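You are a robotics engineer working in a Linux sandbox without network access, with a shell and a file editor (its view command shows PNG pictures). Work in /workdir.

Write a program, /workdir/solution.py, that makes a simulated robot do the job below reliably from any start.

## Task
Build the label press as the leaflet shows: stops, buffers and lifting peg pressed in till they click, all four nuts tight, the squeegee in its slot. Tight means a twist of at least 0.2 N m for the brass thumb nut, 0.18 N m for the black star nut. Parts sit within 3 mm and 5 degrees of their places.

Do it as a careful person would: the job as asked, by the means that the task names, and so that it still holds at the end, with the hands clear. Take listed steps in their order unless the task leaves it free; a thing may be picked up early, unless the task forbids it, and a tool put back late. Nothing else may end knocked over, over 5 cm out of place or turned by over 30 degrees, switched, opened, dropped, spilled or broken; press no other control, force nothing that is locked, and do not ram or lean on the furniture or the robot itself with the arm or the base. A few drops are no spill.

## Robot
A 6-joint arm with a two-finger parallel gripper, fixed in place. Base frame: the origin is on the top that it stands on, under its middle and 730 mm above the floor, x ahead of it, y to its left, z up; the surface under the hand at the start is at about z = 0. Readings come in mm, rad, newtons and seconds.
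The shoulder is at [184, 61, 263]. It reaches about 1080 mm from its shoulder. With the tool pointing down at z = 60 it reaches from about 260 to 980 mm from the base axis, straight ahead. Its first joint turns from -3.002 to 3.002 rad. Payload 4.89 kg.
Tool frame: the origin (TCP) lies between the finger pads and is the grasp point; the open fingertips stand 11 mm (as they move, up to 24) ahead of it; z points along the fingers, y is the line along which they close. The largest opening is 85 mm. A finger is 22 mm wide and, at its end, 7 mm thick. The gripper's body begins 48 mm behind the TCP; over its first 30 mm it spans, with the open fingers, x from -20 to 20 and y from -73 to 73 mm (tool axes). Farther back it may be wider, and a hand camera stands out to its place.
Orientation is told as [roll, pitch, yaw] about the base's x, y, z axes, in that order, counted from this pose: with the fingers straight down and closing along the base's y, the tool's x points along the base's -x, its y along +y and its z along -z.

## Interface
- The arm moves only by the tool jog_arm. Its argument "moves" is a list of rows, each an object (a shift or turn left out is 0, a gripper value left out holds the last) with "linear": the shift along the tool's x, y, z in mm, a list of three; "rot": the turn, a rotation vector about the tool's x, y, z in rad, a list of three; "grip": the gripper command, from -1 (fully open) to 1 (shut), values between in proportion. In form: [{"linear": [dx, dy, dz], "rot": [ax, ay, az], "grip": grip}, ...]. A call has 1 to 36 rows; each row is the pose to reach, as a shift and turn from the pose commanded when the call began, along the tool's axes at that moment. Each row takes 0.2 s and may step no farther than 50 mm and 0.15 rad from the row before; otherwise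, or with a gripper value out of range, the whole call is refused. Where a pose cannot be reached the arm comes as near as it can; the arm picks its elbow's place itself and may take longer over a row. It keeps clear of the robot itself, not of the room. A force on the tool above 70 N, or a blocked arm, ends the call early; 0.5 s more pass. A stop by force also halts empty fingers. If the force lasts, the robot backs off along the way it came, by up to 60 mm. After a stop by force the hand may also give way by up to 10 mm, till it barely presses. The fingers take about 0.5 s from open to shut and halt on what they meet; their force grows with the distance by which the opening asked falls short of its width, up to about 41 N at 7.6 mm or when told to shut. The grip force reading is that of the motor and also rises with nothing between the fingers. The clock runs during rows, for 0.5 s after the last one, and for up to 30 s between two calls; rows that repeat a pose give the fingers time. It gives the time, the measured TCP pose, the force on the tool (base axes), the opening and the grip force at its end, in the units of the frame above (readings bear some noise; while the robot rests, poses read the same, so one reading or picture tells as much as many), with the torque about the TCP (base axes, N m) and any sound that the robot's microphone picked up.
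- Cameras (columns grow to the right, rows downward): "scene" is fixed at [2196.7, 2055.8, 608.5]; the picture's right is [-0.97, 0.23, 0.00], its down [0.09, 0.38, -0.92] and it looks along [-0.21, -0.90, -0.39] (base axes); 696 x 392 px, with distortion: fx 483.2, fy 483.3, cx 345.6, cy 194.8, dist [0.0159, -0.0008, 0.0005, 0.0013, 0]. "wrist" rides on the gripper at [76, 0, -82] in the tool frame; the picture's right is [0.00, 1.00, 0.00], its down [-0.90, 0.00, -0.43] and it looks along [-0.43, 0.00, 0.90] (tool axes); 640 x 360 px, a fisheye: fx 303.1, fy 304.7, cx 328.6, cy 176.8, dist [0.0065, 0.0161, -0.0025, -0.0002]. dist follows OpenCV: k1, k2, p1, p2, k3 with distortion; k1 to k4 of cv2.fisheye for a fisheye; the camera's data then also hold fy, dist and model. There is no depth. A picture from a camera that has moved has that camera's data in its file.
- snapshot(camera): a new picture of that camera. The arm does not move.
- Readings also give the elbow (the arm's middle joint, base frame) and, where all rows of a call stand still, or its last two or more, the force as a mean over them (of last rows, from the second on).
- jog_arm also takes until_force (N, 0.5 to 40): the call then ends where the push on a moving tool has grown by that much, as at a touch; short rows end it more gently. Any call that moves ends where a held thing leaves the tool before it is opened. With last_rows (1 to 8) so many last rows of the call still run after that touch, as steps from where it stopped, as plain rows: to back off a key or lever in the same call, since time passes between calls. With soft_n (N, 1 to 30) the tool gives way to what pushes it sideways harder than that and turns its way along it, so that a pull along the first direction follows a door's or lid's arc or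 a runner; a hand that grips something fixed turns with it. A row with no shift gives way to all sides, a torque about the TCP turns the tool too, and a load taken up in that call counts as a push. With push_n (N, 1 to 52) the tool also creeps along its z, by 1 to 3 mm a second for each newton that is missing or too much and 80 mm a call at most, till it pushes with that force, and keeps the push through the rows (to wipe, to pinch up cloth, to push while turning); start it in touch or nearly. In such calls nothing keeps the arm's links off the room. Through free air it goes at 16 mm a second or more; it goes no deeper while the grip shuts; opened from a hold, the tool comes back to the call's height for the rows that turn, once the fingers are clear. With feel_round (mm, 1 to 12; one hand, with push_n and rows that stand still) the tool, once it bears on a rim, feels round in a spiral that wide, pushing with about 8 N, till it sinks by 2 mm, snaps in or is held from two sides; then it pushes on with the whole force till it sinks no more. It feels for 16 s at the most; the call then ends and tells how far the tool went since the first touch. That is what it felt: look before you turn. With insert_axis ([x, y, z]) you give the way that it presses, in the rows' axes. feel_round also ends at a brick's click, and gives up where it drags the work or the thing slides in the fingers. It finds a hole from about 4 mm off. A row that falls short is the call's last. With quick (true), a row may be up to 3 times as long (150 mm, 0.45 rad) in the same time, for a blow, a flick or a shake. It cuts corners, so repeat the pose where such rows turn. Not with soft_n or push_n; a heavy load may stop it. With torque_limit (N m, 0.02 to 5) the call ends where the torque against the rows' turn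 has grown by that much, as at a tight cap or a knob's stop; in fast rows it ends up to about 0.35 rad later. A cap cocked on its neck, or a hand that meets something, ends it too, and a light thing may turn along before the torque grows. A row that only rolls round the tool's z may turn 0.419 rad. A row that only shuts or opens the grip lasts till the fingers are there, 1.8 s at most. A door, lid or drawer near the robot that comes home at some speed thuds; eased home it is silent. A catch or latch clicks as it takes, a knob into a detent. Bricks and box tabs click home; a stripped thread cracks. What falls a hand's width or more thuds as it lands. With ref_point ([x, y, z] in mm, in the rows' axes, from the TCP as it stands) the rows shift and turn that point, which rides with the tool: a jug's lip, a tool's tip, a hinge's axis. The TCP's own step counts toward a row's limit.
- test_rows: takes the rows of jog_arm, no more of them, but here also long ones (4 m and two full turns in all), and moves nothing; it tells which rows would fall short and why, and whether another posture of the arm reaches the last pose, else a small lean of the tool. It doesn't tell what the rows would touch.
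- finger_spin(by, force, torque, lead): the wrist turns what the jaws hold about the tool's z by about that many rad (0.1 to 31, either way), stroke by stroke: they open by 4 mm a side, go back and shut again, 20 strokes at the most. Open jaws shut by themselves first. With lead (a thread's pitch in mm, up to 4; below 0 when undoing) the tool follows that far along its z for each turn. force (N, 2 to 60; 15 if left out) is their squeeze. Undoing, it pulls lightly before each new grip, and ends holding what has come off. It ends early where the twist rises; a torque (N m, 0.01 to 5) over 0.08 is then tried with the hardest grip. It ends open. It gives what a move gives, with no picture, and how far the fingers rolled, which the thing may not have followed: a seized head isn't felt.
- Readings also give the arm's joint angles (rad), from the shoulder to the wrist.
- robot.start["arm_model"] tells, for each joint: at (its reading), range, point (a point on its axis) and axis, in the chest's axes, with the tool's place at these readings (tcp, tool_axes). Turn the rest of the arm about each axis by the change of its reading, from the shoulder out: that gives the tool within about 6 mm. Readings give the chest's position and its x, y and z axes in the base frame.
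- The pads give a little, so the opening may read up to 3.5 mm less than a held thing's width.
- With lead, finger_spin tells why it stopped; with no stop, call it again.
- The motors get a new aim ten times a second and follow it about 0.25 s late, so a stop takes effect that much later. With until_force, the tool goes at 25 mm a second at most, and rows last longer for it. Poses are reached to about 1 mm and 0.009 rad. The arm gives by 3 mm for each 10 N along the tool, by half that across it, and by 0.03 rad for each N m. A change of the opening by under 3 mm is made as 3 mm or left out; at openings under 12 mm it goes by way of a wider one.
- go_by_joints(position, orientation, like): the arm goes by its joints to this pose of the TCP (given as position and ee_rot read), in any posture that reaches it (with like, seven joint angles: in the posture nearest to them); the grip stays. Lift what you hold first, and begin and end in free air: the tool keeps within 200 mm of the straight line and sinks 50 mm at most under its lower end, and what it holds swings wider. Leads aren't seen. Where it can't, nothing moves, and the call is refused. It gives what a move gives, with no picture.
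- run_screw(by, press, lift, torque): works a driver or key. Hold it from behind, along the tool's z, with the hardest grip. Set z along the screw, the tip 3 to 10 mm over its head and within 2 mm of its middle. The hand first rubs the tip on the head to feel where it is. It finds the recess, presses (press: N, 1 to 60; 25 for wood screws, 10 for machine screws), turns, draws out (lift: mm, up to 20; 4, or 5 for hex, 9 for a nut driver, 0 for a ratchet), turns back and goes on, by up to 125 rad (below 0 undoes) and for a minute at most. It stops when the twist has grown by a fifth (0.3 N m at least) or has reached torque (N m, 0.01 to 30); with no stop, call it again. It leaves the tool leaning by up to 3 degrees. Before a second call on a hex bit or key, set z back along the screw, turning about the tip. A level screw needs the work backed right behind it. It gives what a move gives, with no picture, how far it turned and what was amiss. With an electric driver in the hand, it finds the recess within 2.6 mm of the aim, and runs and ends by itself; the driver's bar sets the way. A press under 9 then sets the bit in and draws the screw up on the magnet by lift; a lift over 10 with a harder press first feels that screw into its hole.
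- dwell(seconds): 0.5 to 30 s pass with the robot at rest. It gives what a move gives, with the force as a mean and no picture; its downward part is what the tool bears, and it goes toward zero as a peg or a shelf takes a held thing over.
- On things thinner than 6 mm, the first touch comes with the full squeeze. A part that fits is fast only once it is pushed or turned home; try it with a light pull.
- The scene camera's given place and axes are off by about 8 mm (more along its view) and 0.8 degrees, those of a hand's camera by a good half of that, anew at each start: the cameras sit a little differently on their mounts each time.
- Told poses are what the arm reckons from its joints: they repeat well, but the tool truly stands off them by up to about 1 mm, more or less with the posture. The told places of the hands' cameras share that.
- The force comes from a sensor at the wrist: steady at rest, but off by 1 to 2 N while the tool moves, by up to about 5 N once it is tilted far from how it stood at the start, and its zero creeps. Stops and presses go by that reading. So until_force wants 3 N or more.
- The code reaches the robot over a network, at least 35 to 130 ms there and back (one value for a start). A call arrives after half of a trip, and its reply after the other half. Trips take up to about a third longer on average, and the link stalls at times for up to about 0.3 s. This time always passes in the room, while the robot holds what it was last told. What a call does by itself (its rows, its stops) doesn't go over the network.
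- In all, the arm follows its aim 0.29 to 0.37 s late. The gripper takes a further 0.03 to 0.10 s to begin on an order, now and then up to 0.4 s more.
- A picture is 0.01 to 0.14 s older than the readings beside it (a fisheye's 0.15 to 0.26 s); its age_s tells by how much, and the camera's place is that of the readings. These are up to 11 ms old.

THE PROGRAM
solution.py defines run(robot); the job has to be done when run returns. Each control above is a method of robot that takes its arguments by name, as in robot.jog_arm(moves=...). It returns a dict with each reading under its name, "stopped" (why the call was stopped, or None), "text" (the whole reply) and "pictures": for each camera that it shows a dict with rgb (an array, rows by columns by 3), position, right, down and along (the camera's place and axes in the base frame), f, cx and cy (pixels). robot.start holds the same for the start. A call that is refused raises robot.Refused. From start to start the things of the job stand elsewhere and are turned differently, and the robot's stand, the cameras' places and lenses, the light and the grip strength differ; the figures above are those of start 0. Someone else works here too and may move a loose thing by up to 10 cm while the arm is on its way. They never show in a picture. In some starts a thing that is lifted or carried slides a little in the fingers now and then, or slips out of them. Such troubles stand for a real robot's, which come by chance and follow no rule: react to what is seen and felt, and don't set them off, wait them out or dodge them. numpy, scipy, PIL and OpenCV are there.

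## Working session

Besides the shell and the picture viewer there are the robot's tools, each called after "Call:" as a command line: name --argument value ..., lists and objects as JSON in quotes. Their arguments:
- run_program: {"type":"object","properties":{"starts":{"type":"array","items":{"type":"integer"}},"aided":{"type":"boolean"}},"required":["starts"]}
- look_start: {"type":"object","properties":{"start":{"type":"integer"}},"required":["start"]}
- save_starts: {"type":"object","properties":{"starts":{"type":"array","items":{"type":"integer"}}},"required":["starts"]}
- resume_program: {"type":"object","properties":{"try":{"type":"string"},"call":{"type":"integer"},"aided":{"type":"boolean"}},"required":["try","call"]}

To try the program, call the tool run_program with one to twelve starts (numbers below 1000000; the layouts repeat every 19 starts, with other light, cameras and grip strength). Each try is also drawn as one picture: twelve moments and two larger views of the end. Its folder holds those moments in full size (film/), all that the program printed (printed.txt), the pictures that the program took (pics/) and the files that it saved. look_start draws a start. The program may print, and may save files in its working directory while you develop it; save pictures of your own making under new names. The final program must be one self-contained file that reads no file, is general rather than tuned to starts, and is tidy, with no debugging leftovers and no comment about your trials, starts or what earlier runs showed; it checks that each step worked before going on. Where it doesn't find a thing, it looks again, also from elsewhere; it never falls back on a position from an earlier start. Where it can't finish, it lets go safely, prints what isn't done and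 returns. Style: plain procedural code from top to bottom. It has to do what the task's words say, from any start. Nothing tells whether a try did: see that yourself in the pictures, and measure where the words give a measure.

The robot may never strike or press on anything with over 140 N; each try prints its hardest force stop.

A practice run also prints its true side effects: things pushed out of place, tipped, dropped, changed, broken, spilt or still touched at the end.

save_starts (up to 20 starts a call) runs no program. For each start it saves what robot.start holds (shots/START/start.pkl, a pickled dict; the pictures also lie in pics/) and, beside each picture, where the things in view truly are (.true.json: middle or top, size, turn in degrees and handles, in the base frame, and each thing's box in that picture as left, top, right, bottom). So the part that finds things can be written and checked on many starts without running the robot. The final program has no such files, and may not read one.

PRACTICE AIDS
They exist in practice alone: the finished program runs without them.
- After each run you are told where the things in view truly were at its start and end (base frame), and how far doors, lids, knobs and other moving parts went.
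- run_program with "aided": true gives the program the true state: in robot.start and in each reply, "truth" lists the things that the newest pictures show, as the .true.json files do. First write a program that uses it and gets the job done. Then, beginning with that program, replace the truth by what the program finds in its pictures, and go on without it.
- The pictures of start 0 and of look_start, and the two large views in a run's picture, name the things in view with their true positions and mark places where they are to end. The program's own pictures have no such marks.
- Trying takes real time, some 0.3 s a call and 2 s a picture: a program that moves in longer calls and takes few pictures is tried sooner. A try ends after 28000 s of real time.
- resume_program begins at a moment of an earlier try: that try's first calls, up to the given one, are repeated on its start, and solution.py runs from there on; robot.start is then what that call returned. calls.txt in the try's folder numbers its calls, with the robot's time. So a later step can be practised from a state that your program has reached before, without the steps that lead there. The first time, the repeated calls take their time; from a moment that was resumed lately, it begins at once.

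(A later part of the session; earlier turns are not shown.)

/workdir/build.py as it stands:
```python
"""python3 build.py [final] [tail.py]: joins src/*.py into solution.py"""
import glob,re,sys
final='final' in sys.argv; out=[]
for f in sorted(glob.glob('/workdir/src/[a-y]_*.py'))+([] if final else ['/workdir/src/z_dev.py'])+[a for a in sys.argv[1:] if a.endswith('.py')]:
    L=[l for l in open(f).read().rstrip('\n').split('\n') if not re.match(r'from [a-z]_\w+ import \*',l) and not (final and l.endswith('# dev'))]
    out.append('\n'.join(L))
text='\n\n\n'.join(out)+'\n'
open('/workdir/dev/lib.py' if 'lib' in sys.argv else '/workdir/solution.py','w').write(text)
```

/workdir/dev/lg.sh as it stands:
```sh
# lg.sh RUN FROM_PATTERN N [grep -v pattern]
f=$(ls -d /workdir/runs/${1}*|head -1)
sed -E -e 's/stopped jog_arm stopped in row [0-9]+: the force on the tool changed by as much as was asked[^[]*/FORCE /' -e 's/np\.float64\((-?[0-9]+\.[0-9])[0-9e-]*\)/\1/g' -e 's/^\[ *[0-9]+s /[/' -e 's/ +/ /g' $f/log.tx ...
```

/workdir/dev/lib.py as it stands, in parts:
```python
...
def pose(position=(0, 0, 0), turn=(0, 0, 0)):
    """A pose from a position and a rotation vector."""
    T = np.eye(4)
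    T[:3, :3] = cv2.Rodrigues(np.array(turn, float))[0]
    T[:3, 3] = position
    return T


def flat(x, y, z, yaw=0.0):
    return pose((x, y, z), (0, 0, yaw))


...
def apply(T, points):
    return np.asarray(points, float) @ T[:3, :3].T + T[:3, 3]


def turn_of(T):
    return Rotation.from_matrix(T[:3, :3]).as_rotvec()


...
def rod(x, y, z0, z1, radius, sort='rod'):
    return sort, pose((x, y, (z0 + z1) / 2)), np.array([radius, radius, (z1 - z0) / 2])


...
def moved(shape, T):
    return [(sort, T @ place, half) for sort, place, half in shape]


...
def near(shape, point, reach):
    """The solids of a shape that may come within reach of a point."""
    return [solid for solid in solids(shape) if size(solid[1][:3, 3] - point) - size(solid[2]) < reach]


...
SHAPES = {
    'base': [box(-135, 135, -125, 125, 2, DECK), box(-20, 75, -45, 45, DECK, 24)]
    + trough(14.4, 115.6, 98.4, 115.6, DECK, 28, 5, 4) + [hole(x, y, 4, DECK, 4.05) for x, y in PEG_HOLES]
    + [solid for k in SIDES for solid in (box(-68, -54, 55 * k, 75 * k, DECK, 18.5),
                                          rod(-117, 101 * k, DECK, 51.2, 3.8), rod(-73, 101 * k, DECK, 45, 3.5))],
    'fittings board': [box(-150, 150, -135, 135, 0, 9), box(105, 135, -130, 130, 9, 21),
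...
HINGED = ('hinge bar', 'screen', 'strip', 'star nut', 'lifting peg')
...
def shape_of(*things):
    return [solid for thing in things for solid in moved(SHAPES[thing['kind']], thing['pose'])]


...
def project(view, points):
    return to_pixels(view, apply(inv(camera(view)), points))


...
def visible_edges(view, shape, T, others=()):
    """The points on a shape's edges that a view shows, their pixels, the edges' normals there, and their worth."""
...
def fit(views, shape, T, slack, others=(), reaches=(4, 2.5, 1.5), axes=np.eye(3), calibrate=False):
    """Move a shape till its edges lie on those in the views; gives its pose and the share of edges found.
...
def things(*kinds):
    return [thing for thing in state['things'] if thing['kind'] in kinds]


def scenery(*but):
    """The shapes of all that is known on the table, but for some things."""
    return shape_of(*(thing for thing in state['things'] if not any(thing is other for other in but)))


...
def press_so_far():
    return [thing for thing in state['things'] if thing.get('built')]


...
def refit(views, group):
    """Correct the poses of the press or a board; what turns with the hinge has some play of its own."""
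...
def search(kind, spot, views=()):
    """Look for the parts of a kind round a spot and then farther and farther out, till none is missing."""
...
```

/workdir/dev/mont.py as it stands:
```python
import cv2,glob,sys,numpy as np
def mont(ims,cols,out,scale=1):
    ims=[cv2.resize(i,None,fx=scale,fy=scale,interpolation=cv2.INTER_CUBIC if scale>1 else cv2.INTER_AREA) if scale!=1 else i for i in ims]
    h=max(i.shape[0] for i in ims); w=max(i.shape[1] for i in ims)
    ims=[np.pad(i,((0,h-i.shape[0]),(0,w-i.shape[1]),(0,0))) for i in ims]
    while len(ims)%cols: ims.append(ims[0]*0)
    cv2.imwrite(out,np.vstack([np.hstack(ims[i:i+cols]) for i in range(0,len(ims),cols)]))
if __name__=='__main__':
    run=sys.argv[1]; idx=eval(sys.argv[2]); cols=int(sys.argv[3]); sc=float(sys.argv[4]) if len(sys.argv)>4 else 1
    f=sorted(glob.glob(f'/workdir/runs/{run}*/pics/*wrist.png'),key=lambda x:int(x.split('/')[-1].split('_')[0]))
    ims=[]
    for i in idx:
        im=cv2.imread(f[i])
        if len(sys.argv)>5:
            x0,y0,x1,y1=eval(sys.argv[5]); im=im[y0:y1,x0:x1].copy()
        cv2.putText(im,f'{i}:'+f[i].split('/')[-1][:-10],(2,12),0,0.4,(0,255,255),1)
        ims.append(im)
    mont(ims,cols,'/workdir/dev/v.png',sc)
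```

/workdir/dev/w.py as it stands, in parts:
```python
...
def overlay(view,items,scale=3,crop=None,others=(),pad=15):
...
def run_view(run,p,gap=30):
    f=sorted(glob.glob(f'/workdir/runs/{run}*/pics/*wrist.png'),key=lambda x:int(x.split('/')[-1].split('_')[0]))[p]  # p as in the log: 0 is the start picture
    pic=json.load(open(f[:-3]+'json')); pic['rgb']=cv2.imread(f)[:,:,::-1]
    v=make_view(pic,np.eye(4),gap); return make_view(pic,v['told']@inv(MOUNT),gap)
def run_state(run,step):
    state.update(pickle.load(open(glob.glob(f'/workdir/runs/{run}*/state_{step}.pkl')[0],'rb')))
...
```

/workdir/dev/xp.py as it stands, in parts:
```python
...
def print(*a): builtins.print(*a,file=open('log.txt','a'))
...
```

View /workdir/dev/v.png

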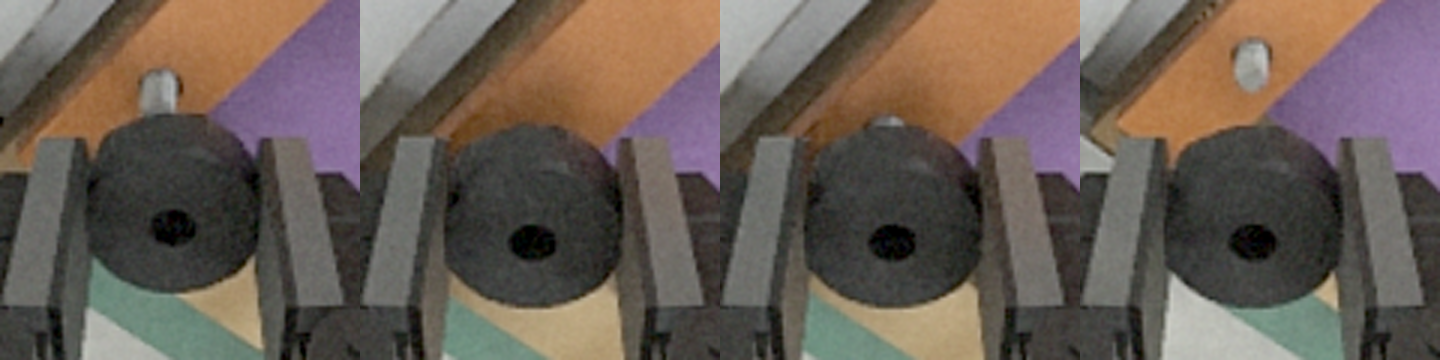

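```bash
cd /workdir/dev; cat > u2.py <<'EOF'
from w import *
import lib, re
lib.note=lambda *a: None
ims=[]
cases=[]
for d in sorted(glob.glob('/workdir/runs/03[34]_*')):
    step=None; seen=set()
    for l in open(d+'/log.txt'):
        m=re.search(r'STEP (\d+)',l)
        if m: step=int(m.group(1))
        if step in (16,17) and 'fit_in 0' in l and step not in seen:
            seen.add(step); cases.append((d.split('/')[-1],step,int(re.search(r' p(\d+)\]',l).group(1))))
pickle.dump(cases,open('nutcases.pkl','wb'))
for run,step,p in cases:
    run_state(run,step); v=run_view(run,p,25.5); k=-1 if step==16 else 1
    bar,scr,strip=(things(x)[0] for x in ('hinge bar','screen','strip'))
    base=things('base')[0]
    refit([v],press_so_far()); refit([v],press_so_far())
    a=apply(bar['pose'],(31,45*k,43.3))
    # snapped
    b0=base['pose']; o=apply(inv(b0),bar['pose'][:3,3]); 
    bar['pose']=b0@flat(-95,o[1],18.7); scr['pose']=bar['pose']@flat(115,0,8); strip['pose']=bar['pose']@flat(31,0,26)
    refit([v],press_so_far()); refit([v],press_so_far())
    b=apply(bar['pose'],(31,45*k,43.3))
    nutshape=moved(SHAPES['star nut'],v['tool']@pose((0,0,27),(np.pi,0,0)))
    oth=near(scenery(bar),b,200)
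    T,sh=fit([v],SHAPES['hinge bar'],bar['pose'],(1,1,0.02,1e-4,1e-4,0.01),oth,(4,2.5,1.5))
    c=apply(T,(31,45*k,43.3))
    stud=[rod(0,0,0,9.3,3)]
    S=bar['pose']@flat(31,45*k,34)
    U,sh2=fit([v,v,v],stud,S,(1,1,0.02,1e-4,1e-4,1e-4),nutshape,(4,2.5,1.5))
    dd=apply(U,(0,0,9.3))
    R=v['tool'][:3,:3]
    print(run,step,'old',((a-dd)@R)[:2],'snap',((b-dd)@R)[:2],'bar',((c-dd)@R)[:2],round(sh,2),round(sh2,2))
    s=6; im=cv2.resize(np.clip(v['rgb'],0,255).astype(np.uint8)[:,:,::-1],None,fx=s,fy=s,interpolation=cv2.INTER_CUBIC).copy()
    for pt,col in ((a,(0,0,255)),(b,(255,255,0)),(c,(0,255,0)),(dd,(255,0,255))):
        for ang in np.arange(12)*np.pi/6:
            q=project(v,pt+(3*np.cos(ang),3*np.sin(ang),0)); cv2.circle(im,tuple(((q+.5)*s).astype(int)),1,col,-1)
    x,y=(project(v,dd)*s).astype(int); ims.append(im[y-130:y+70,x-100:x+100])
mont(ims,8,'v.png')
EOF
python3 u2.py
```

```text
033_start65 16 old [0.86 0.65] snap [-0.39  0.28] bar [-0.13 -0.05] 0.5 0.7
033_start65 17 old [0.58 0.05] snap [-0.13 -0.56] bar [-0.25 -0.  ] 0.61 0.72
033_start66 16 old [-0.67 -0.27] snap [-0.82 -0.65] bar [-1.24 -0.46] 0.69 0.56
033_start66 17 old [0.55 0.25] snap [0.15 0.02] bar [0.65 0.05] 0.62 0.79
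033_start67 16 old [ 1.21 -0.08] snap [0.56 0.48] bar [-0.38 -0.07] 0.6 0.68
033_start67 17 old [0.29 0.76] snap [-0.28  0.02] bar [-0.83  0.  ] 0.65 0.67
033_start68 16 old [0.99 0.23] snap [0.42 0.11] bar [ 0.6  -0.19] 0.7 0.75
033_start68 17 old [1.31 0.52] snap [0.66 0.05] bar [0.57 0.04] 0.67 0.74
033_start69 16 old [-0.45  0.03] snap [-0.23 -0.4 ] bar [-0.03 -0.05] 0.67 0.79
033_start69 17 old [-0.46 -0.45] snap [-0.41 -0.65] bar [ 0.21 -0.16] 0.53 0.67
033_start70 16 old [1.07 0.42] snap [ 0.3  -0.01] bar [ 0.22 -0.28] 0.71 1.0
033_start70 17 old [0.56 0.6 ] snap [-0.17  0.41] bar [-0.44  0.07] 0.66 0.77
034_start71 16 old [-1.7   2.69] snap [-0.31  0.36] bar [-0.7  -0.08] 0.74 0.77
034_start71 17 old [-1.67  0.01] snap [-0.45 -0.54] bar [-0.03  0.03] 0.78 0.85
034_start72 16 old [0.98 0.94] snap [0.1  0.27] bar [-0.36 -0.15] 0.49 0.63
034_start72 17 old [-0.86 -0.3 ] snap [-0.9  -0.03] bar [-0.6  -0.11] 0.43 0.68
034_start73 16 old [0.34 0.22] snap [-0.2   0.12] bar [-0.35 -0.17] 0.63 0.74
034_start73 17 old [ 1.08 -0.09] snap [ 0.43 -0.  ] bar [ 0.37 -0.09] 0.62 0.69
034_start74 16 old [ 0.7  -0.73] snap [-0.19 -0.45] bar [-0.21 -0.16] 0.66 0.77
034_start74 17 old [ 1.46 -0.17] snap [-0.31 -0.33] bar [-0.3  -0.39] 0.66 0.87
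034_start75 16 old [-0.35 -0.4 ] snap [-0.21  0.36] bar [-0.32  0.14] 0.5 0.77
034_start75 17 old [-1.45  0.1 ] snap [-0.3  -0.36] bar [-0.23 -0.43] 0.41 0.64
034_start83 16 old [ 0.25 -0.58] snap [-0.11  0.07] bar [-0.25 -0.17] 0.66 0.69
034_start83 17 old [ 0.32 -0.75] snap [-0.9  -0.12] bar [-0.36  0.13] 0.62 0.72
```

View /workdir/dev/v.png

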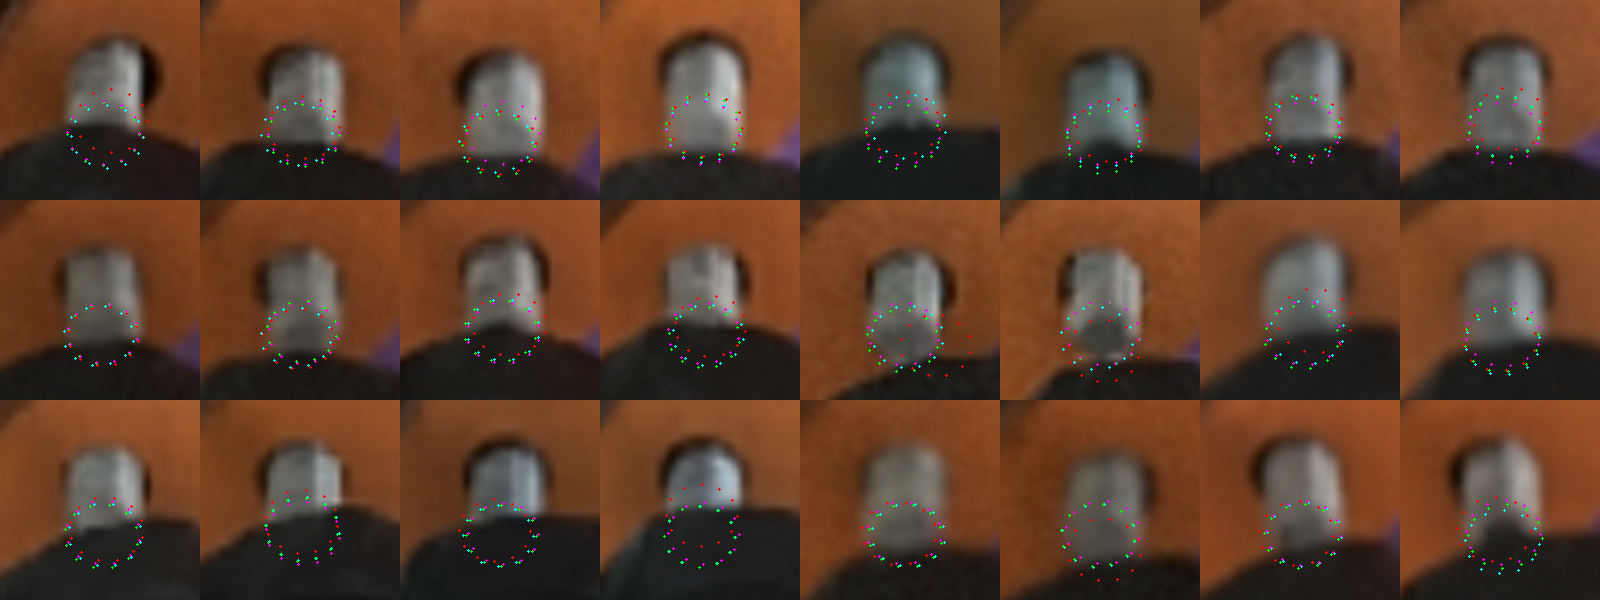

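```bash
cd /workdir; bash dev/lg.sh 034_start71 "fit_in 17" 34 "FORCE \|press "; echo; bash dev/lg.sh 034_start72 "STEP 18" 50 "FORCE "
```

```text
[c788 p127] fit_in 17 [ 1.62 -1.18] left 10.21 depth -0.62 [-0.6, 1.2, -3.8] [-0.47, -0.38, -0.02]
[c789 p127] MISHAP the lifting peg does not go in
[c800 p129] refit base [-0.62 0.15 -0.03] [-0.02 -0.21 0.54] 0.78
[c800 p129] refit screen [-2.13 1.39 0.01] [-0.01 -0.01 -6.35] 0.65
[c804 p131] measure lifting peg [ 0.22 0.51 -0.05] [-2.44 0.54 -5.43] 0.0 0.21 0
[c804 p131] search lifting peg [ 535.38 -185.71] 56.0 ['lifting peg [ 528.3 -182.4 18.8] yaw -106 tilt 95 score 0.73 sh 0.85']
[c804 p131] plan lifting peg [ 528.3 -182.4 18.8] yaw -106 tilt 95 score 0.73 sh 0.85 ('goal', 11.6, 22.0, 4.0)
[c808 p132] measure lifting peg [ 0.09 -2.19 0.08] [ 8.7 -2.5 -0.36] 0.71 0.74 0.93
[c810 p132] pick short 0.23 [-0.7, 1.4, -3.3]
[c811 p132] gap 21.6 22.0 [-0.9, 1.3, -2.8]
[c815 p133] refit base [ 0.2 0.01 -0.3 ] [-0.41 -0.61 1.13] 0.81
[c815 p133] refit screen [-0.08 0.84 0. ] [ 0.02 -0. 6.98] 0.67
[c815 p133] measure lifting peg [ 0.25 -0.2 -0.17] [-0.15 0.23 -0. ] 0.71 0.82 0.76
[c817 p133] fit_in 0 (0, 0) left 9.55 depth 4.21 [3.1, 0.5, 3.7] [-0.49, 0.3, 0.38]
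[c818 p133] stopped jog_arm stopped in row 2: it sank and bears again, or is held from two sides; the commanded pose is now the measured one [539.5, -461.0, 66.0] [2.0, 0.2, 3.0]
[c818 p133] felt [-1.29 -3.66 4.95] [2.0, 0.2, 3.0]
[c825 p134] refit base [ 0.01 0.24 -0.16] [-0.13 -0.22 -1.04] 0.92
[c825 p134] refit screen [-0.15 -2.34 -0. ] [-0.02 0.01 -7.88] 0.7
[c825 p134] measure lifting peg [0.14 0.06 1.57] [-1.06 2.25 0. ] 0.63 0.65 0.93
[c836 p134] STEP 19 ('squeegee', 'base', (65, 107, 14.0))
[c836 p134] plan squeegee [ 418.7 -677.2 46.8] yaw 23 tilt 0 score 0.61 sh 0.73 ('goal', 0.5, 16.0, -0.0)
[c839 p135] measure squeegee [-0.29 0.36 -0.03] [ 6.87 -2.82 0.78] 0.81 0.99 0.68
[c841 p135] pick short -0.27 [-0.5, 0.8, -0.2]
[c842 p135] gap 16.1 16.0 [-0.2, 1.0, 0.0]
[c846 p136] refit base [ 0.47 -0.74 0.72] [-1.45 -0.58 -0.69] 0.35
[c846 p136] MISHAP the base is not where it was
[c856 p138] refit base [-0.39 -0.36 0.19] [-0.25 0.54 -0.86] 0.76
[c856 p138] refit screen [-0.05 -0.7 0. ] [-0.01 0. -5.95] 0.67
[c860 p140] measure squeegee [-0.29 1.05 -6.11] [-9.16 4.49 4.09] 0.84 0.91 0.85
[c860 p140] plan squeegee [ 418.9 -675.9 46.4] yaw 23 tilt 0 score 0.61 sh 0.73 ('goal', 0.5, 16.0, -0.0)
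[c863 p141] measure squeegee [-0.08 -0.34 -0.02] [ 1.22 -3.53 1.4 ] 0.79 0.95 0.7
[c865 p141] pick short -0.34 [-0.1, 0.6, -0.9]
[c866 p141] gap 16.1 16.0 [0.0, 0.5, -0.6]
[c870 p142] refit base [0.12 0.1 0.03] [ 0.11 -0. -1.68] 0.52

[c461 p86] STEP 18 ('lifting peg', 'screen', (84, 0, 18))
[c461 p86] plan lifting peg [528.6 79.4 19.7] yaw -80 tilt 96 score 0.60 sh 0.75 ('goal', 8.7, 22.0, -0.0)
[c465 p87] measure lifting peg [-3.21 -2.04 0.01] [ 2.57 0.36 -19.77] 0.63 0.67 0.87
[c467 p87] pick short -0.44 [0.8, 1.6, 1.4]
[c468 p87] gap 21.3 22.0 [0.6, 1.4, 1.5]
[c472 p88] refit base [ 0.26 -0.05 -0.73] [ 0.36 0.1 -4.22] 0.65
[c472 p88] refit star nut [-0.31 0.61 0. ] [ 0.03 -0. 11.57] 0.43
[c472 p88] measure lifting peg [ 0.27 -0.12 -0.35] [ 0.66 0.44 -0. ] 0.81 0.88 0.84
[c474 p88] fit_in 0 (0, 0) left 11.23 depth -0.7 [0.1, -1.3, -3.9] [0.72, 0.19, -0.08]
[c476 p89] refit base [-0.18 0.35 -0.3 ] [0.82 0.54 0.47] 0.64
[c476 p89] refit star nut [ 0.08 -0.44 -0. ] [0.01 0. 4.35] 0.48
[c476 p89] measure lifting peg [0.15 0.08 0.05] [-0.34 -0.02 0. ] 0.79 0.85 0.87
[c478 p89] fit_in 1 (0, 0) left 10.04 depth -0.7 [-0.1, -1.2, -3.6] [0.65, 0.15, -0.1]
[c479 p89] stopped jog_arm stopped in row 2: it sank and bears again, or is held from two sides; the commanded pose is now the measured one [555.8, -363.8, 72.1] [-0.8, -1.9, -4.0]
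[c479 p89] felt [ 1.62 -5.03 4.34] [-0.8, -1.9, -4.0]
[c479 p89] press [0. 0. 0.] [ 555.8 -363.8 72.1] False
[c480 p89] press [0. 0.7 5.9] [ 555.9 -363.9 72. ] False
[c481 p89] press [ 0.4 0.7 11.8] [ 555.9 -364.1 71.8] False
[c482 p89] press [ 0.8 1.2 17. ] [ 556.1 -364.4 71.6] False
[c483 p89] press [ 0.6 1. 20.2] [ 556.1 -364.5 71.3] False
[c484 p89] press [-0.9 -0.1 25.4] [ 556.3 -364.4 70.8] False
[c485 p89] press [ 1.2 -0.9 30.9] [ 556.2 -364.5 70.4] False
[c486 p89] press [-0.8 0.2 33.6] [ 556.5 -364.7 70.2] False
[c490 p90] refit base [ 0.3 0.09 -0.09] [0.21 0.43 0.85] 0.77
[c490 p90] refit star nut [ 0.02 0.42 -0. ] [-0.01 -0.01 -4.5 ] 0.51
[c490 p90] measure lifting peg [-0.04 -0.55 -4.22] [ 9.96 0.37 -0.04] 0.44 0.57 0.59
[c490 p90] plan lifting peg [ 546.3 -337. 55.4] yaw 110 tilt 1 score 0.60 sh 0.75 ('goal', 0.4, 22.0, -0.0)
[c493 p91] measure lifting peg [ 0.14 -1.79 0.01] [ 1.65 -0.01 -0.1 ] 0.04 0.19 0.04
[c493 p91] MISHAP the lifting peg is not where it was
[c498 p93] refit base [-0.22 -0.59 0.47] [-0.45 -0.5 -0.64] 0.64
[c498 p93] refit star nut [ 1.14 -0.53 -0. ] [-0.01 -0. -6.57] 0.67
[c502 p95] measure lifting peg [-0.28 -0.86 0.87] [ 7.13 -6.77 -0.13] 0.13 0.3 0.2
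[c502 p95] search lifting peg [ 546.31 -337.05] 56.0 ['lifting peg [ 548.2 -341.6 65.3] yaw 0 tilt 5 score 0.55 sh 0.68']
[c505 p95] press [0. 0. 0.] [ 548.1 -341.4 98.8] False
[c506 p95] press [-1. 0.6 4.1] [ 548.1 -341.4 98.7] False
[c507 p95] press [-1.8 2. 9. ] [ 548.2 -341.5 98.6] False
[c508 p95] press [-0.7 1.8 13.4] [ 548.3 -341.7 98.6] False
[c509 p95] press [-1.4 2.7 17.8] [ 548.3 -341.7 98.5] False
[c510 p95] press [-2.9 1.7 22.2] [ 548.5 -341.7 98.4] False
[c511 p95] press [-1.6 2.1 24.2] [ 548.2 -341.4 97.7] False
[c512 p95] press [-5. 5.4 21.3] [ 546.4 -339.3 93.5] True
[c514 p95] STEP 19 ('squeegee', 'base', (65, 107, 14.0))
[c514 p95] plan squeegee [ 360.6 -522.8 46.7] yaw 3 tilt 0 score 0.61 sh 0.74 ('goal', 0.4, 16.0, -0.0)
[c517 p96] measure squeegee [-0.25 -0.69 0.02] [-7.65 3.96 -5.27] 0.62 0.69 0.79
[c519 p96] pick short 0.09 [1.3, 0.6, -0.3]
[c520 p96] gap 16.1 16.0 [1.6, 0.3, -0.3]
[c524 p97] refit base [-0.44 0.07 0.24] [-0.67 -0.1 -3.2 ] 0.29
[c524 p97] MISHAP the base is not where it was
[c534 p99] refit base [-0.19 0.34 0.1 ] [-0.54 -0.64 0.48] 0.66
[c534 p99] refit star nut [ 0.06 -0.07 -0. ] [ 0. -0. 0.44] 0.66
```

```bash
cd /workdir/dev; cat > u3.py <<'EOF'
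from w import *
import lib, re
lib.note=lambda *a: None
ims=[]
cases=[]
for d in sorted(glob.glob('/workdir/runs/03[34]_*')):
    step=None; seen=set()
    for l in open(d+'/log.txt'):
        m=re.search(r'STEP (\d+)',l)
        if m: step=int(m.group(1))
        if step in (18,) and 'fit_in 0' in l and step not in seen:
            seen.add(step); cases.append((d.split('/')[-1],step,int(re.search(r' p(\d+)\]',l).group(1))))
for run,step,p in cases:
    run_state(run,step); v=run_view(run,p,21.5)
    bar,scr,strip=(things(x)[0] for x in ('hinge bar','screen','strip'))
    base=things('base')[0]
    print(run,'bar in base',apply(inv(base['pose']),bar['pose'][:3,3]),turn_of(inv(base['pose'])@bar['pose'])*1000,'screen',apply(inv(bar['pose']),scr['pose'][:3,3]),turn_of(inv(bar['pose'])@scr['pose'])*1000)
    refit([v],press_so_far())
    H=(84,0,18)
    a=apply(scr['pose'],H)
    b0=base['pose']; o=apply(inv(b0),bar['pose'][:3,3]); 
    bar['pose']=b0@flat(-95,o[1],18.7); scr['pose']=bar['pose']@flat(115,0,8); strip['pose']=bar['pose']@flat(31,0,26)
    for n in things('star nut'): n['pose']=bar['pose']@flat(31,45*np.sign(apply(inv(b0),n['pose'][:3,3])[1]),34)
    refit([v],press_so_far())
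    b=apply(scr['pose'],H)
    oth=near(scenery(scr),b,250); P=scr['pose']@flat(-84,0,0); sh_=moved(SHAPES['screen'],flat(84,0,0))
    T,sh=fit([v],sh_,P,(1,1,0.02,1e-4,1e-4,0.015),oth,(6,4,2.5,1.5)); c=apply(T,(168,0,18))
    T,sh2=fit([v],sh_,P,(1,1,0.02,1e-4,1e-4,0.015),oth,(14,9,6,4,2.5,1.5)); dd=apply(T,(168,0,18))
    print('   old',(a-dd)[:2],'snap',(b-dd)[:2],'own',(c-dd)[:2],round(sh,2),round(sh2,2))
    s=2; im=cv2.resize(np.clip(v['rgb'],0,255).astype(np.uint8)[:,:,::-1],None,fx=s,fy=s,interpolation=cv2.INTER_CUBIC).copy()
    for q in visible_edges(v,sh_,T,oth)[1]: cv2.circle(im,tuple(((q+.5)*s).astype(int)),1,(0,255,0),-1)
    for pt,col in ((a,(0,0,255)),):
        for ang in np.arange(12)*np.pi/6:
            q=project(v,pt+(4*np.cos(ang),4*np.sin(ang),0)); cv2.circle(im,tuple(((q+.5)*s).astype(int)),1,col,-1)
    x,y=(project(v,dd)*s).astype(int); ims.append(im[max(y-190,0):y+110,x-190:x+190])
mont(ims,4,'v.png')
EOF
python3 u3.py
```

```text
033_start65 bar in base [-95.57   1.13  18.71] [8.28 4.12 0.4 ] screen [115.26  -1.53   8.01] [-6.34 -1.18 -1.7 ]
   old [0.24 0.06] snap [-0.02 -0.03] own [-0. -0.] 0.85 0.83
033_start66 bar in base [-95.42   2.07  18.68] [-5.33 -5.92 -7.9 ] screen [114.67  -0.29   8.  ] [ 5.35  9.48 -2.63]
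   old [-0.23  0.18] snap [0.05 0.16] own [0. 0.] 0.81 0.81
033_start67 bar in base [-94.92   2.91  18.69] [ -5.91 -10.27   3.43] screen [114.31  -0.19   8.01] [10.14 11.75  3.35]
   old [-0.21  1.05] snap [0.11 0.04] own [ 0. -0.] 0.85 0.85
033_start69 bar in base [-94.92   0.61  18.72] [ 4.72  2.48 -7.96] screen [114.65  -0.36   8.  ] [-1.88 -1.36 -1.16]
   old [ 0.08 -0.53] snap [0.03 0.01] own [ 0. -0.] 0.98 0.98
033_start70 bar in base [-94.96   1.6   18.69] [-4.94 -2.72 -5.27] screen [114.88  -0.81   8.  ] [8.67 2.16 1.85]
   old [-0.14 -0.01] snap [-0.01 -0.03] own [0.01 0.  ] 0.83 0.83
034_start71 bar in base [-93.69   0.03  18.73] [10.96 13.77  3.64] screen [114.87  -0.24   8.  ] [-12.59  -9.11  -1.17]
   old [ 2.75 -0.6 ] snap [0.06 0.02] own [0. 0.] 0.98 0.98
034_start72 bar in base [-96.3    1.39  18.71] [-2.19 13.66 -6.56] screen [116.22  -0.47   8.01] [ 3.39 -8.79  3.21]
   old [0.2 1.3] snap [-0.05  0.02] own [-0.   -0.02] 0.75 0.73
034_start73 bar in base [-95.97   2.22  18.7 ] [-0.96  1.24 -1.11] screen [115.3   -0.29   8.  ] [ 2.42  0.3  -2.07]
   old [ 0.27 -0.13] snap [0.05 0.01] own [0. 0.] 0.98 0.98
034_start74 bar in base [-95.48  -0.84  18.68] [-9.84 -6.48 -1.88] screen [115.57  -0.68   7.99] [14.8   9.01  1.06]
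   old [-0.19  0.34] snap [0.01 0.02] own [0. 0.] 0.85 0.85
034_start75 bar in base [-94.86   1.08  18.7 ] [ 8.49  0.68 -2.99] screen [114.74   1.37   7.99] [-9.95  3.95 12.36]
   old [-0.13 -0.23] snap [-0.08 -0.35] own [-0.01 -0.02] 0.75 0.75
034_start83 bar in base [-95.7    0.66  18.69] [-3.59 -9.06 -1.63] screen [115.29  -0.53   8.  ] [ 5.44  9.44 -2.06]
   old [-0.3  -0.42] snap [-0.4 -0.2] own [ 0. -0.] 0.82 0.82
```

View /workdir/dev/v.png

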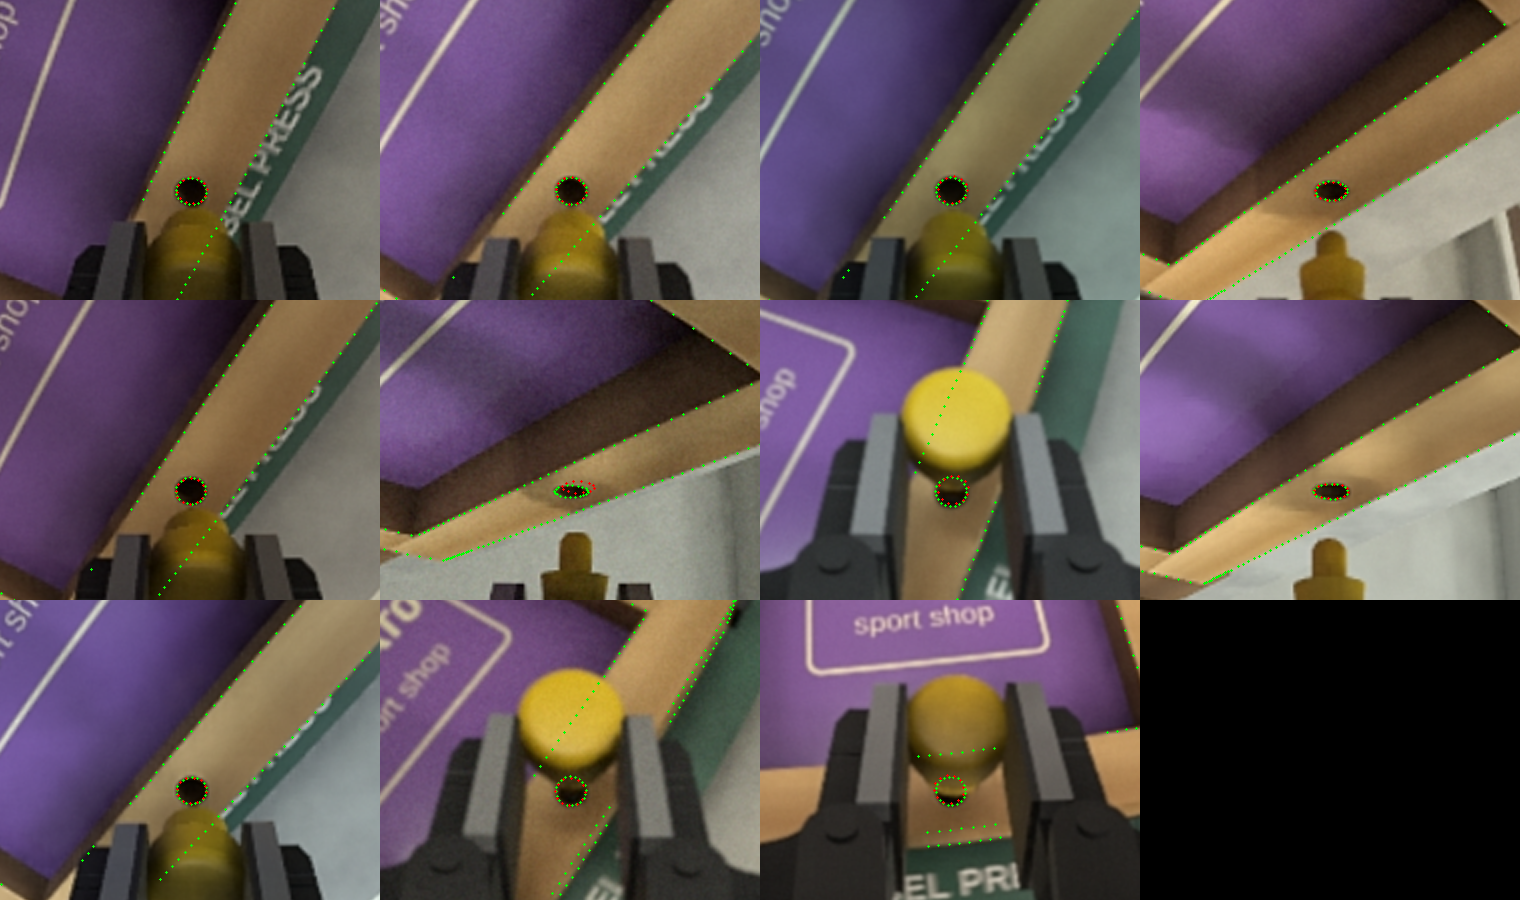

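```bash
cd /workdir/dev; cat > u4.py <<'EOF'
from w import *
import lib, re
lib.note=lambda *a: print(*a)
ims=[]
for run,p in (('034_start71',136),('034_start72',97),('034_start73',101)):
    run_state(run,19); v=run_view(run,p,16)
    refit([v],press_so_far())
    base=things('base')[0]
    fixed=[t for t in press_so_far() if t['kind'] not in HINGED]
    ims.append(overlay(v,[(shape_of(*fixed),np.eye(4))],scale=2,others=scenery(*fixed))[:520,200:1100])
mont(ims,2,'v.png',0.85)
EOF
python3 u4.py
```

```text
   refit base [ 0.86 -0.64  0.83] [-1.29 -0.55  3.85] 0.33622477224098735
   refit base [0.24 0.01 0.1 ] [-0.29 -0.    2.8 ] 0.23216674107904
   refit base [-0.18  0.05 -0.26] [0.47 0.21 2.93] 0.6367407630446367
   refit lifting peg [ 0.32  0.22 -0.  ] [-0.01  0.   -3.15] 0.9680612480990018
```

View /workdir/dev/v.png

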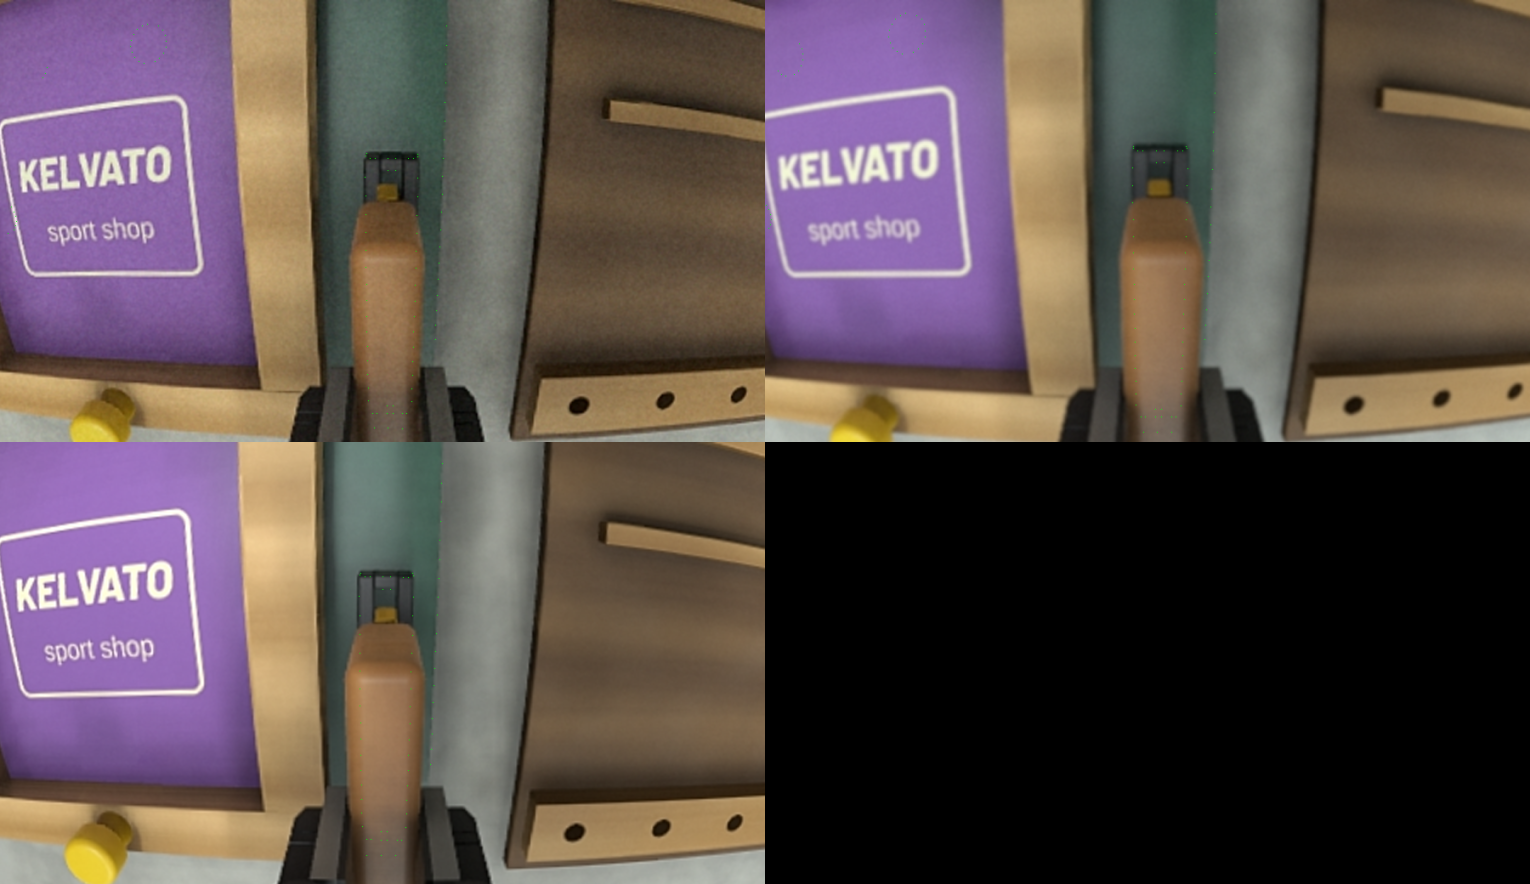

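```bash
cd /workdir; bash dev/lg.sh 034_start74 "c420 " 22 "FORCE " | cut -c1-170; echo; grep -n -B7 -A8 "MISHAP" runs/034_start75/log.txt | cut -c1-230 | sed -E 's/ +/ /g'; echo; grep -n -B6 -A8 "MISHAP" runs/034_start83/log.txt | cut -c1-260| sed -E 's/ +/ /g'; for s in 73 83; do grep -B7 -A3 "at 70 N" runs/034_start$s/log.txt | sed -E 's/ +/ /g; s/stopped jog_arm stopped in//' | cut -c1-110; echo; done
```

```text
[c420 p80] gap 8.0 8.0 [-1.8, 0.4, 0.4]
[c427 p81] measure strip [ 1.26 -0.95 0.01] [ 6.06 2.96 -18.18] 0.13 0.41 0.1
[c427 p81] MISHAP the strip is not where it was put
[c433 p83] refit base [ 0.31 -0.28 -0.34] [-0.04 1.04 1.62] 0.89
[c433 p83] refit screen [-0.15 -0.02 -0. ] [-0. 0.01 -0.35] 0.84
[c437 p85] measure strip [ 1.52 -1.91 2.07] [-37.56 -0.72 -19.74] 0.23 0.28 0.68
[c437 p85] search strip [ 323.9 -728.7] 120.66 ['strip [ 322.3 -732.2 13. ] yaw 91 tilt 0 score 0.78 sh 0.83']
[c437 p85] plan strip [ 322.3 -732.2 13. ] yaw 91 tilt 0 score 0.78 sh 0.83 ('goal', 1.5, 20.0, -0.0)
[c441 p86] measure strip [ 0.19 0.11 -0.06] [0.83 4.11 0.36] 0.94 1.0 0.89
[c443 p86] pick short -0.4 [-0.2, 0.1, 0.0]
[c444 p86] gap 20.1 20.0 [-0.6, 0.2, 0.3]
[c448 p87] refit base [0.52 0.28 0.41] [ 0.54 -0.55 0.69] 0.8
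[c448 p87] refit screen [-0.28 -0.11 -0. ] [-0. 0.01 0.51] 0.87
[c448 p87] measure strip [ 0.19 0.04 -0.01] [-1.24 0.03 0.14] 0.84 0.87 0.95
[c450 p87] fit_in 0 (0, 0) left 0.69 depth -0.7 [0.0, 0.1, 3.0] [0.25, 0.0, 0.0]
[c453 p88] refit base [-0.49 0.04 0.09] [ 0.67 -0.58 -0.81] 0.81
[c453 p88] refit screen [ 0.2 -0.09 -0. ] [0. 0.01 1.49] 0.79
[c453 p88] measure strip [ 0.58 0.36 -0.29] [-1.45 2.71 0.04] 0.85 0.86 0.97
[c453 p88] STEP 16 ('star nut', 'hinge bar', (31, -45, 34))
[c453 p88] plan star nut [440.1 -57.6 20. ] yaw 0 tilt 0 score 0.90 sh 0.94 ('goal', 0.5, 25.2, -0.0)
[c457 p89] measure star nut [0. 0. 0.] [-0. -0. 0.] 0.0 0.0 0.0
[c457 p89] MISHAP the star nut is not where it was

87-[ 407s c154 p38] press [-2.8 2.4 24.3] [ 473.4 -391.1 48.4] True
88-[ 411s c156 p38] STEP 3 ('buffer', 'base', (104, -60, 14.0))
89-[ 414s c156 p38] plan buffer [562.4 -17.1 27.5] yaw 0 tilt 0 score 0.86 sh 1.00 ('goal', np.float64(0.360959780188391), np.float64(18.0), np.float64(-0.0))
90-[ 422s c161 p39] measure buffer [-0.11 0.39 -0.03] [-1.11 -0.87 -0.01] 0.81 1.0 0.65
91-[ 425s c163 p39] pick short -0.37 [-0.2, -0.3, 0.6]
92-[ 426s c164 p39] gap 16.8 18.0 [-0.2, -0.3, 0.6]
93-[ 432s c166 p39] stopped jog_arm stopped in row 10: the held thing left the tool; the commanded pose is now the measured one [546.1, -398.9, 112.9] [0.1, -0.1, 0.3]
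94:[ 432s c166 p39] MISHAP the hand was stopped on its way
95-[ 440s c172 p41] refit base [-0.16 -0.24 -0.46] [ 0.18 0.35 -0.77] 0.79
96-[ 444s c176 p43] measure buffer [-0.28 -1. -0.28] [ 1.72 -0.2 0.01] 0.0 0.14 0
97-[ 445s c176 p43] search buffer [ 546.19 -399.03] 54.0 ['buffer [ 535.1 -398.2 23. ] yaw -135 tilt 90 score 0.72 sh 0.81']
98-[ 446s c176 p43] plan buffer [ 535.1 -398.2 23. ] yaw -135 tilt 90 score 0.72 sh 0.81 ('goal', np.float64(6.5258097744208055), np.float64(18.0), np.float64(1.2179702520370483))
99-[ 451s c180 p44] measure buffer [-0.11 0.28 0.01] [-0.35 0.34 8.08] 0.87 0.89 0.95
100-[ 454s c182 p44] pick short -0.37 [0.4, -1.4, 1.1]
101-[ 455s c183 p44] gap 17.6 18.0 [0.9, -1.3, 0.9]
102-[ 464s c187 p45] refit base [ 0.49 -0.03 -0.04] [-1.58 1.44 -0.59] 0.83

198-[ 745s c337 p64] STEP 11 ('keeper', 'base', (-95, 101, 33.8))
199-[ 745s c337 p64] plan keeper [ 402.5 -108.2 21. ] yaw 174 tilt 0 score 0.71 sh 0.86 ('goal', np.float64(1.9524743086415839), np.float64(66.0), np.float64(-0.0))
200-[ 750s c342 p65] measure keeper [-0.03 0.31 -0.22] [12.52 0.16 -3.49] 0.67 0.92 0.53
201-[ 752s c344 p65] pick short -0.91 [-0.3, 1.0, 0.7]
202-[ 754s c345 p65] gap 66.0 66.0 [-0.6, 0.7, 0.7]
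203-[ 756s c346 p65] stopped jog_arm stopped in row 4: the held thing left the tool; the commanded pose is now the measured one [402.3, -108.4, 102.4] [0.2, 0.3, 0.0]
204:[ 756s c346 p65] MISHAP the hand was stopped as it rose
205-[ 763s c352 p67] refit base [ 0.15 -0.54 -0.17] [-0.05 -1.46 -0.46] 0.87
206-[ 763s c352 p67] refit hinge bar [ 0.41 0.03 -0. ] [0. 0. 2.49] 0.75
207-[ 767s c356 p69] measure keeper [-0.88 -0.64 1.36] [ 1.46 -1.88 33.43] 0.01 0.05 0.06
208-[ 768s c356 p69] search keeper [ 402.35 -108.56] 80.47 ['keeper [394.4 -84.8 21. ] yaw 28 tilt 0 score 0.81 sh 0.96']
209-[ 768s c356 p69] plan keeper [394.4 -84.8 21. ] yaw 28 tilt 0 score 0.81 sh 0.96 ('goal', np.float64(1.9061107046417842), np.float64(66.0), np.float64(-0.0))
210-[ 772s c360 p70] measure keeper [-0. -0.02 -0.05] [ 6.02 3.37 -0.59] 0.66 0.95 0.49
211-[ 774s c362 p70] pick short 0.42 [-0.2, 0.5, 0.8]
212-[ 776s c363 p70] gap 66.0 66.0 [-0.2, 0.4, 0.8]
[ 465s c161 p41] measure stop [-1.46 0.13 -0.01] [ -1.62 -0.17 -12.56] 0.84 0.87 0.93
[ 468s c163 p41] pick short 0.26 [-0.4, -0.2, 3.2]
[ 469s c164 p41] gap 13.6 13.7 [0.1, -0.4, 3.1]
[ 480s c168 p42] refit base [-0.07 0.73 0.14] [-1.19 0.44 2.35] 0.84
[ 480s c168 p42] measure stop [-0.03 0.22 0.13] [-0.99 0.02 0. ] 0.74 0.87 0.74
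[ 484s c170 p42]  row 5: the force on the tool changed by as much as was asked; the commanded pose now lies on
[ 484s c170 p42] fit_in 0 (0, 0) left 7.61 depth 3.6 [-0.2, -0.7, 1.6] [-0.05, 0.0, -0.02]
[ 486s c171 p42]  row 2: the force on the tool passed its limit at 70 N (the readings are from after the stop)
[ 486s c171 p42] felt [ 0.24 -0.22 3.11] [-0.2, -0.4, 2.4]
[ 490s c174 p43] refit base [ 0.1 0.04 -0.02] [-0.69 0.19 -0.08] 0.85
[ 490s c174 p43] measure stop [0.29 0.03 0.92] [-0.41 2.86 -0. ] 0.94 1.0 0.89

[ 449s c172 p40] press [-1.1 2.6 22.7] [ 474.7 -499.2 48.8] False
[ 452s c173 p40] press [-1.9 4.5 28.1] [ 474.7 -499.4 48.8] False
[ 454s c174 p40] press [-2.5 3.5 32.4] [ 474.7 -499.3 48.8] False
[ 456s c175 p40] press [-0.1 1.8 36.2] [ 474.6 -499.2 48.8] False
[ 458s c176 p40] press [-0.6 3.6 41.3] [ 474.6 -499.3 48.7] False
[ 460s c177 p40] press [-1.9 4.6 45.6] [ 474.6 -499.3 48.7] False
[ 462s c178 p40] press [-1.7 3.7 50.4] [ 474.7 -499.3 48.7] False
[ 464s c179 p40]  row 5: the force on the tool passed its limit at 70 N (the readings are from after the stop)
[ 466s c180 p40] STEP 3 ('buffer', 'base', (104, -60, 14.0))
[ 469s c180 p40] plan buffer [550.3 -86.9 27.5] yaw 0 tilt 0 score 0.88 sh 0.94 ('goal', np.float64(0.36025318
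[ 477s c185 p41] measure buffer [-0.31 0.33 -0.02] [-0.85 0.09 0. ] 0.91 1.0 0.83
```

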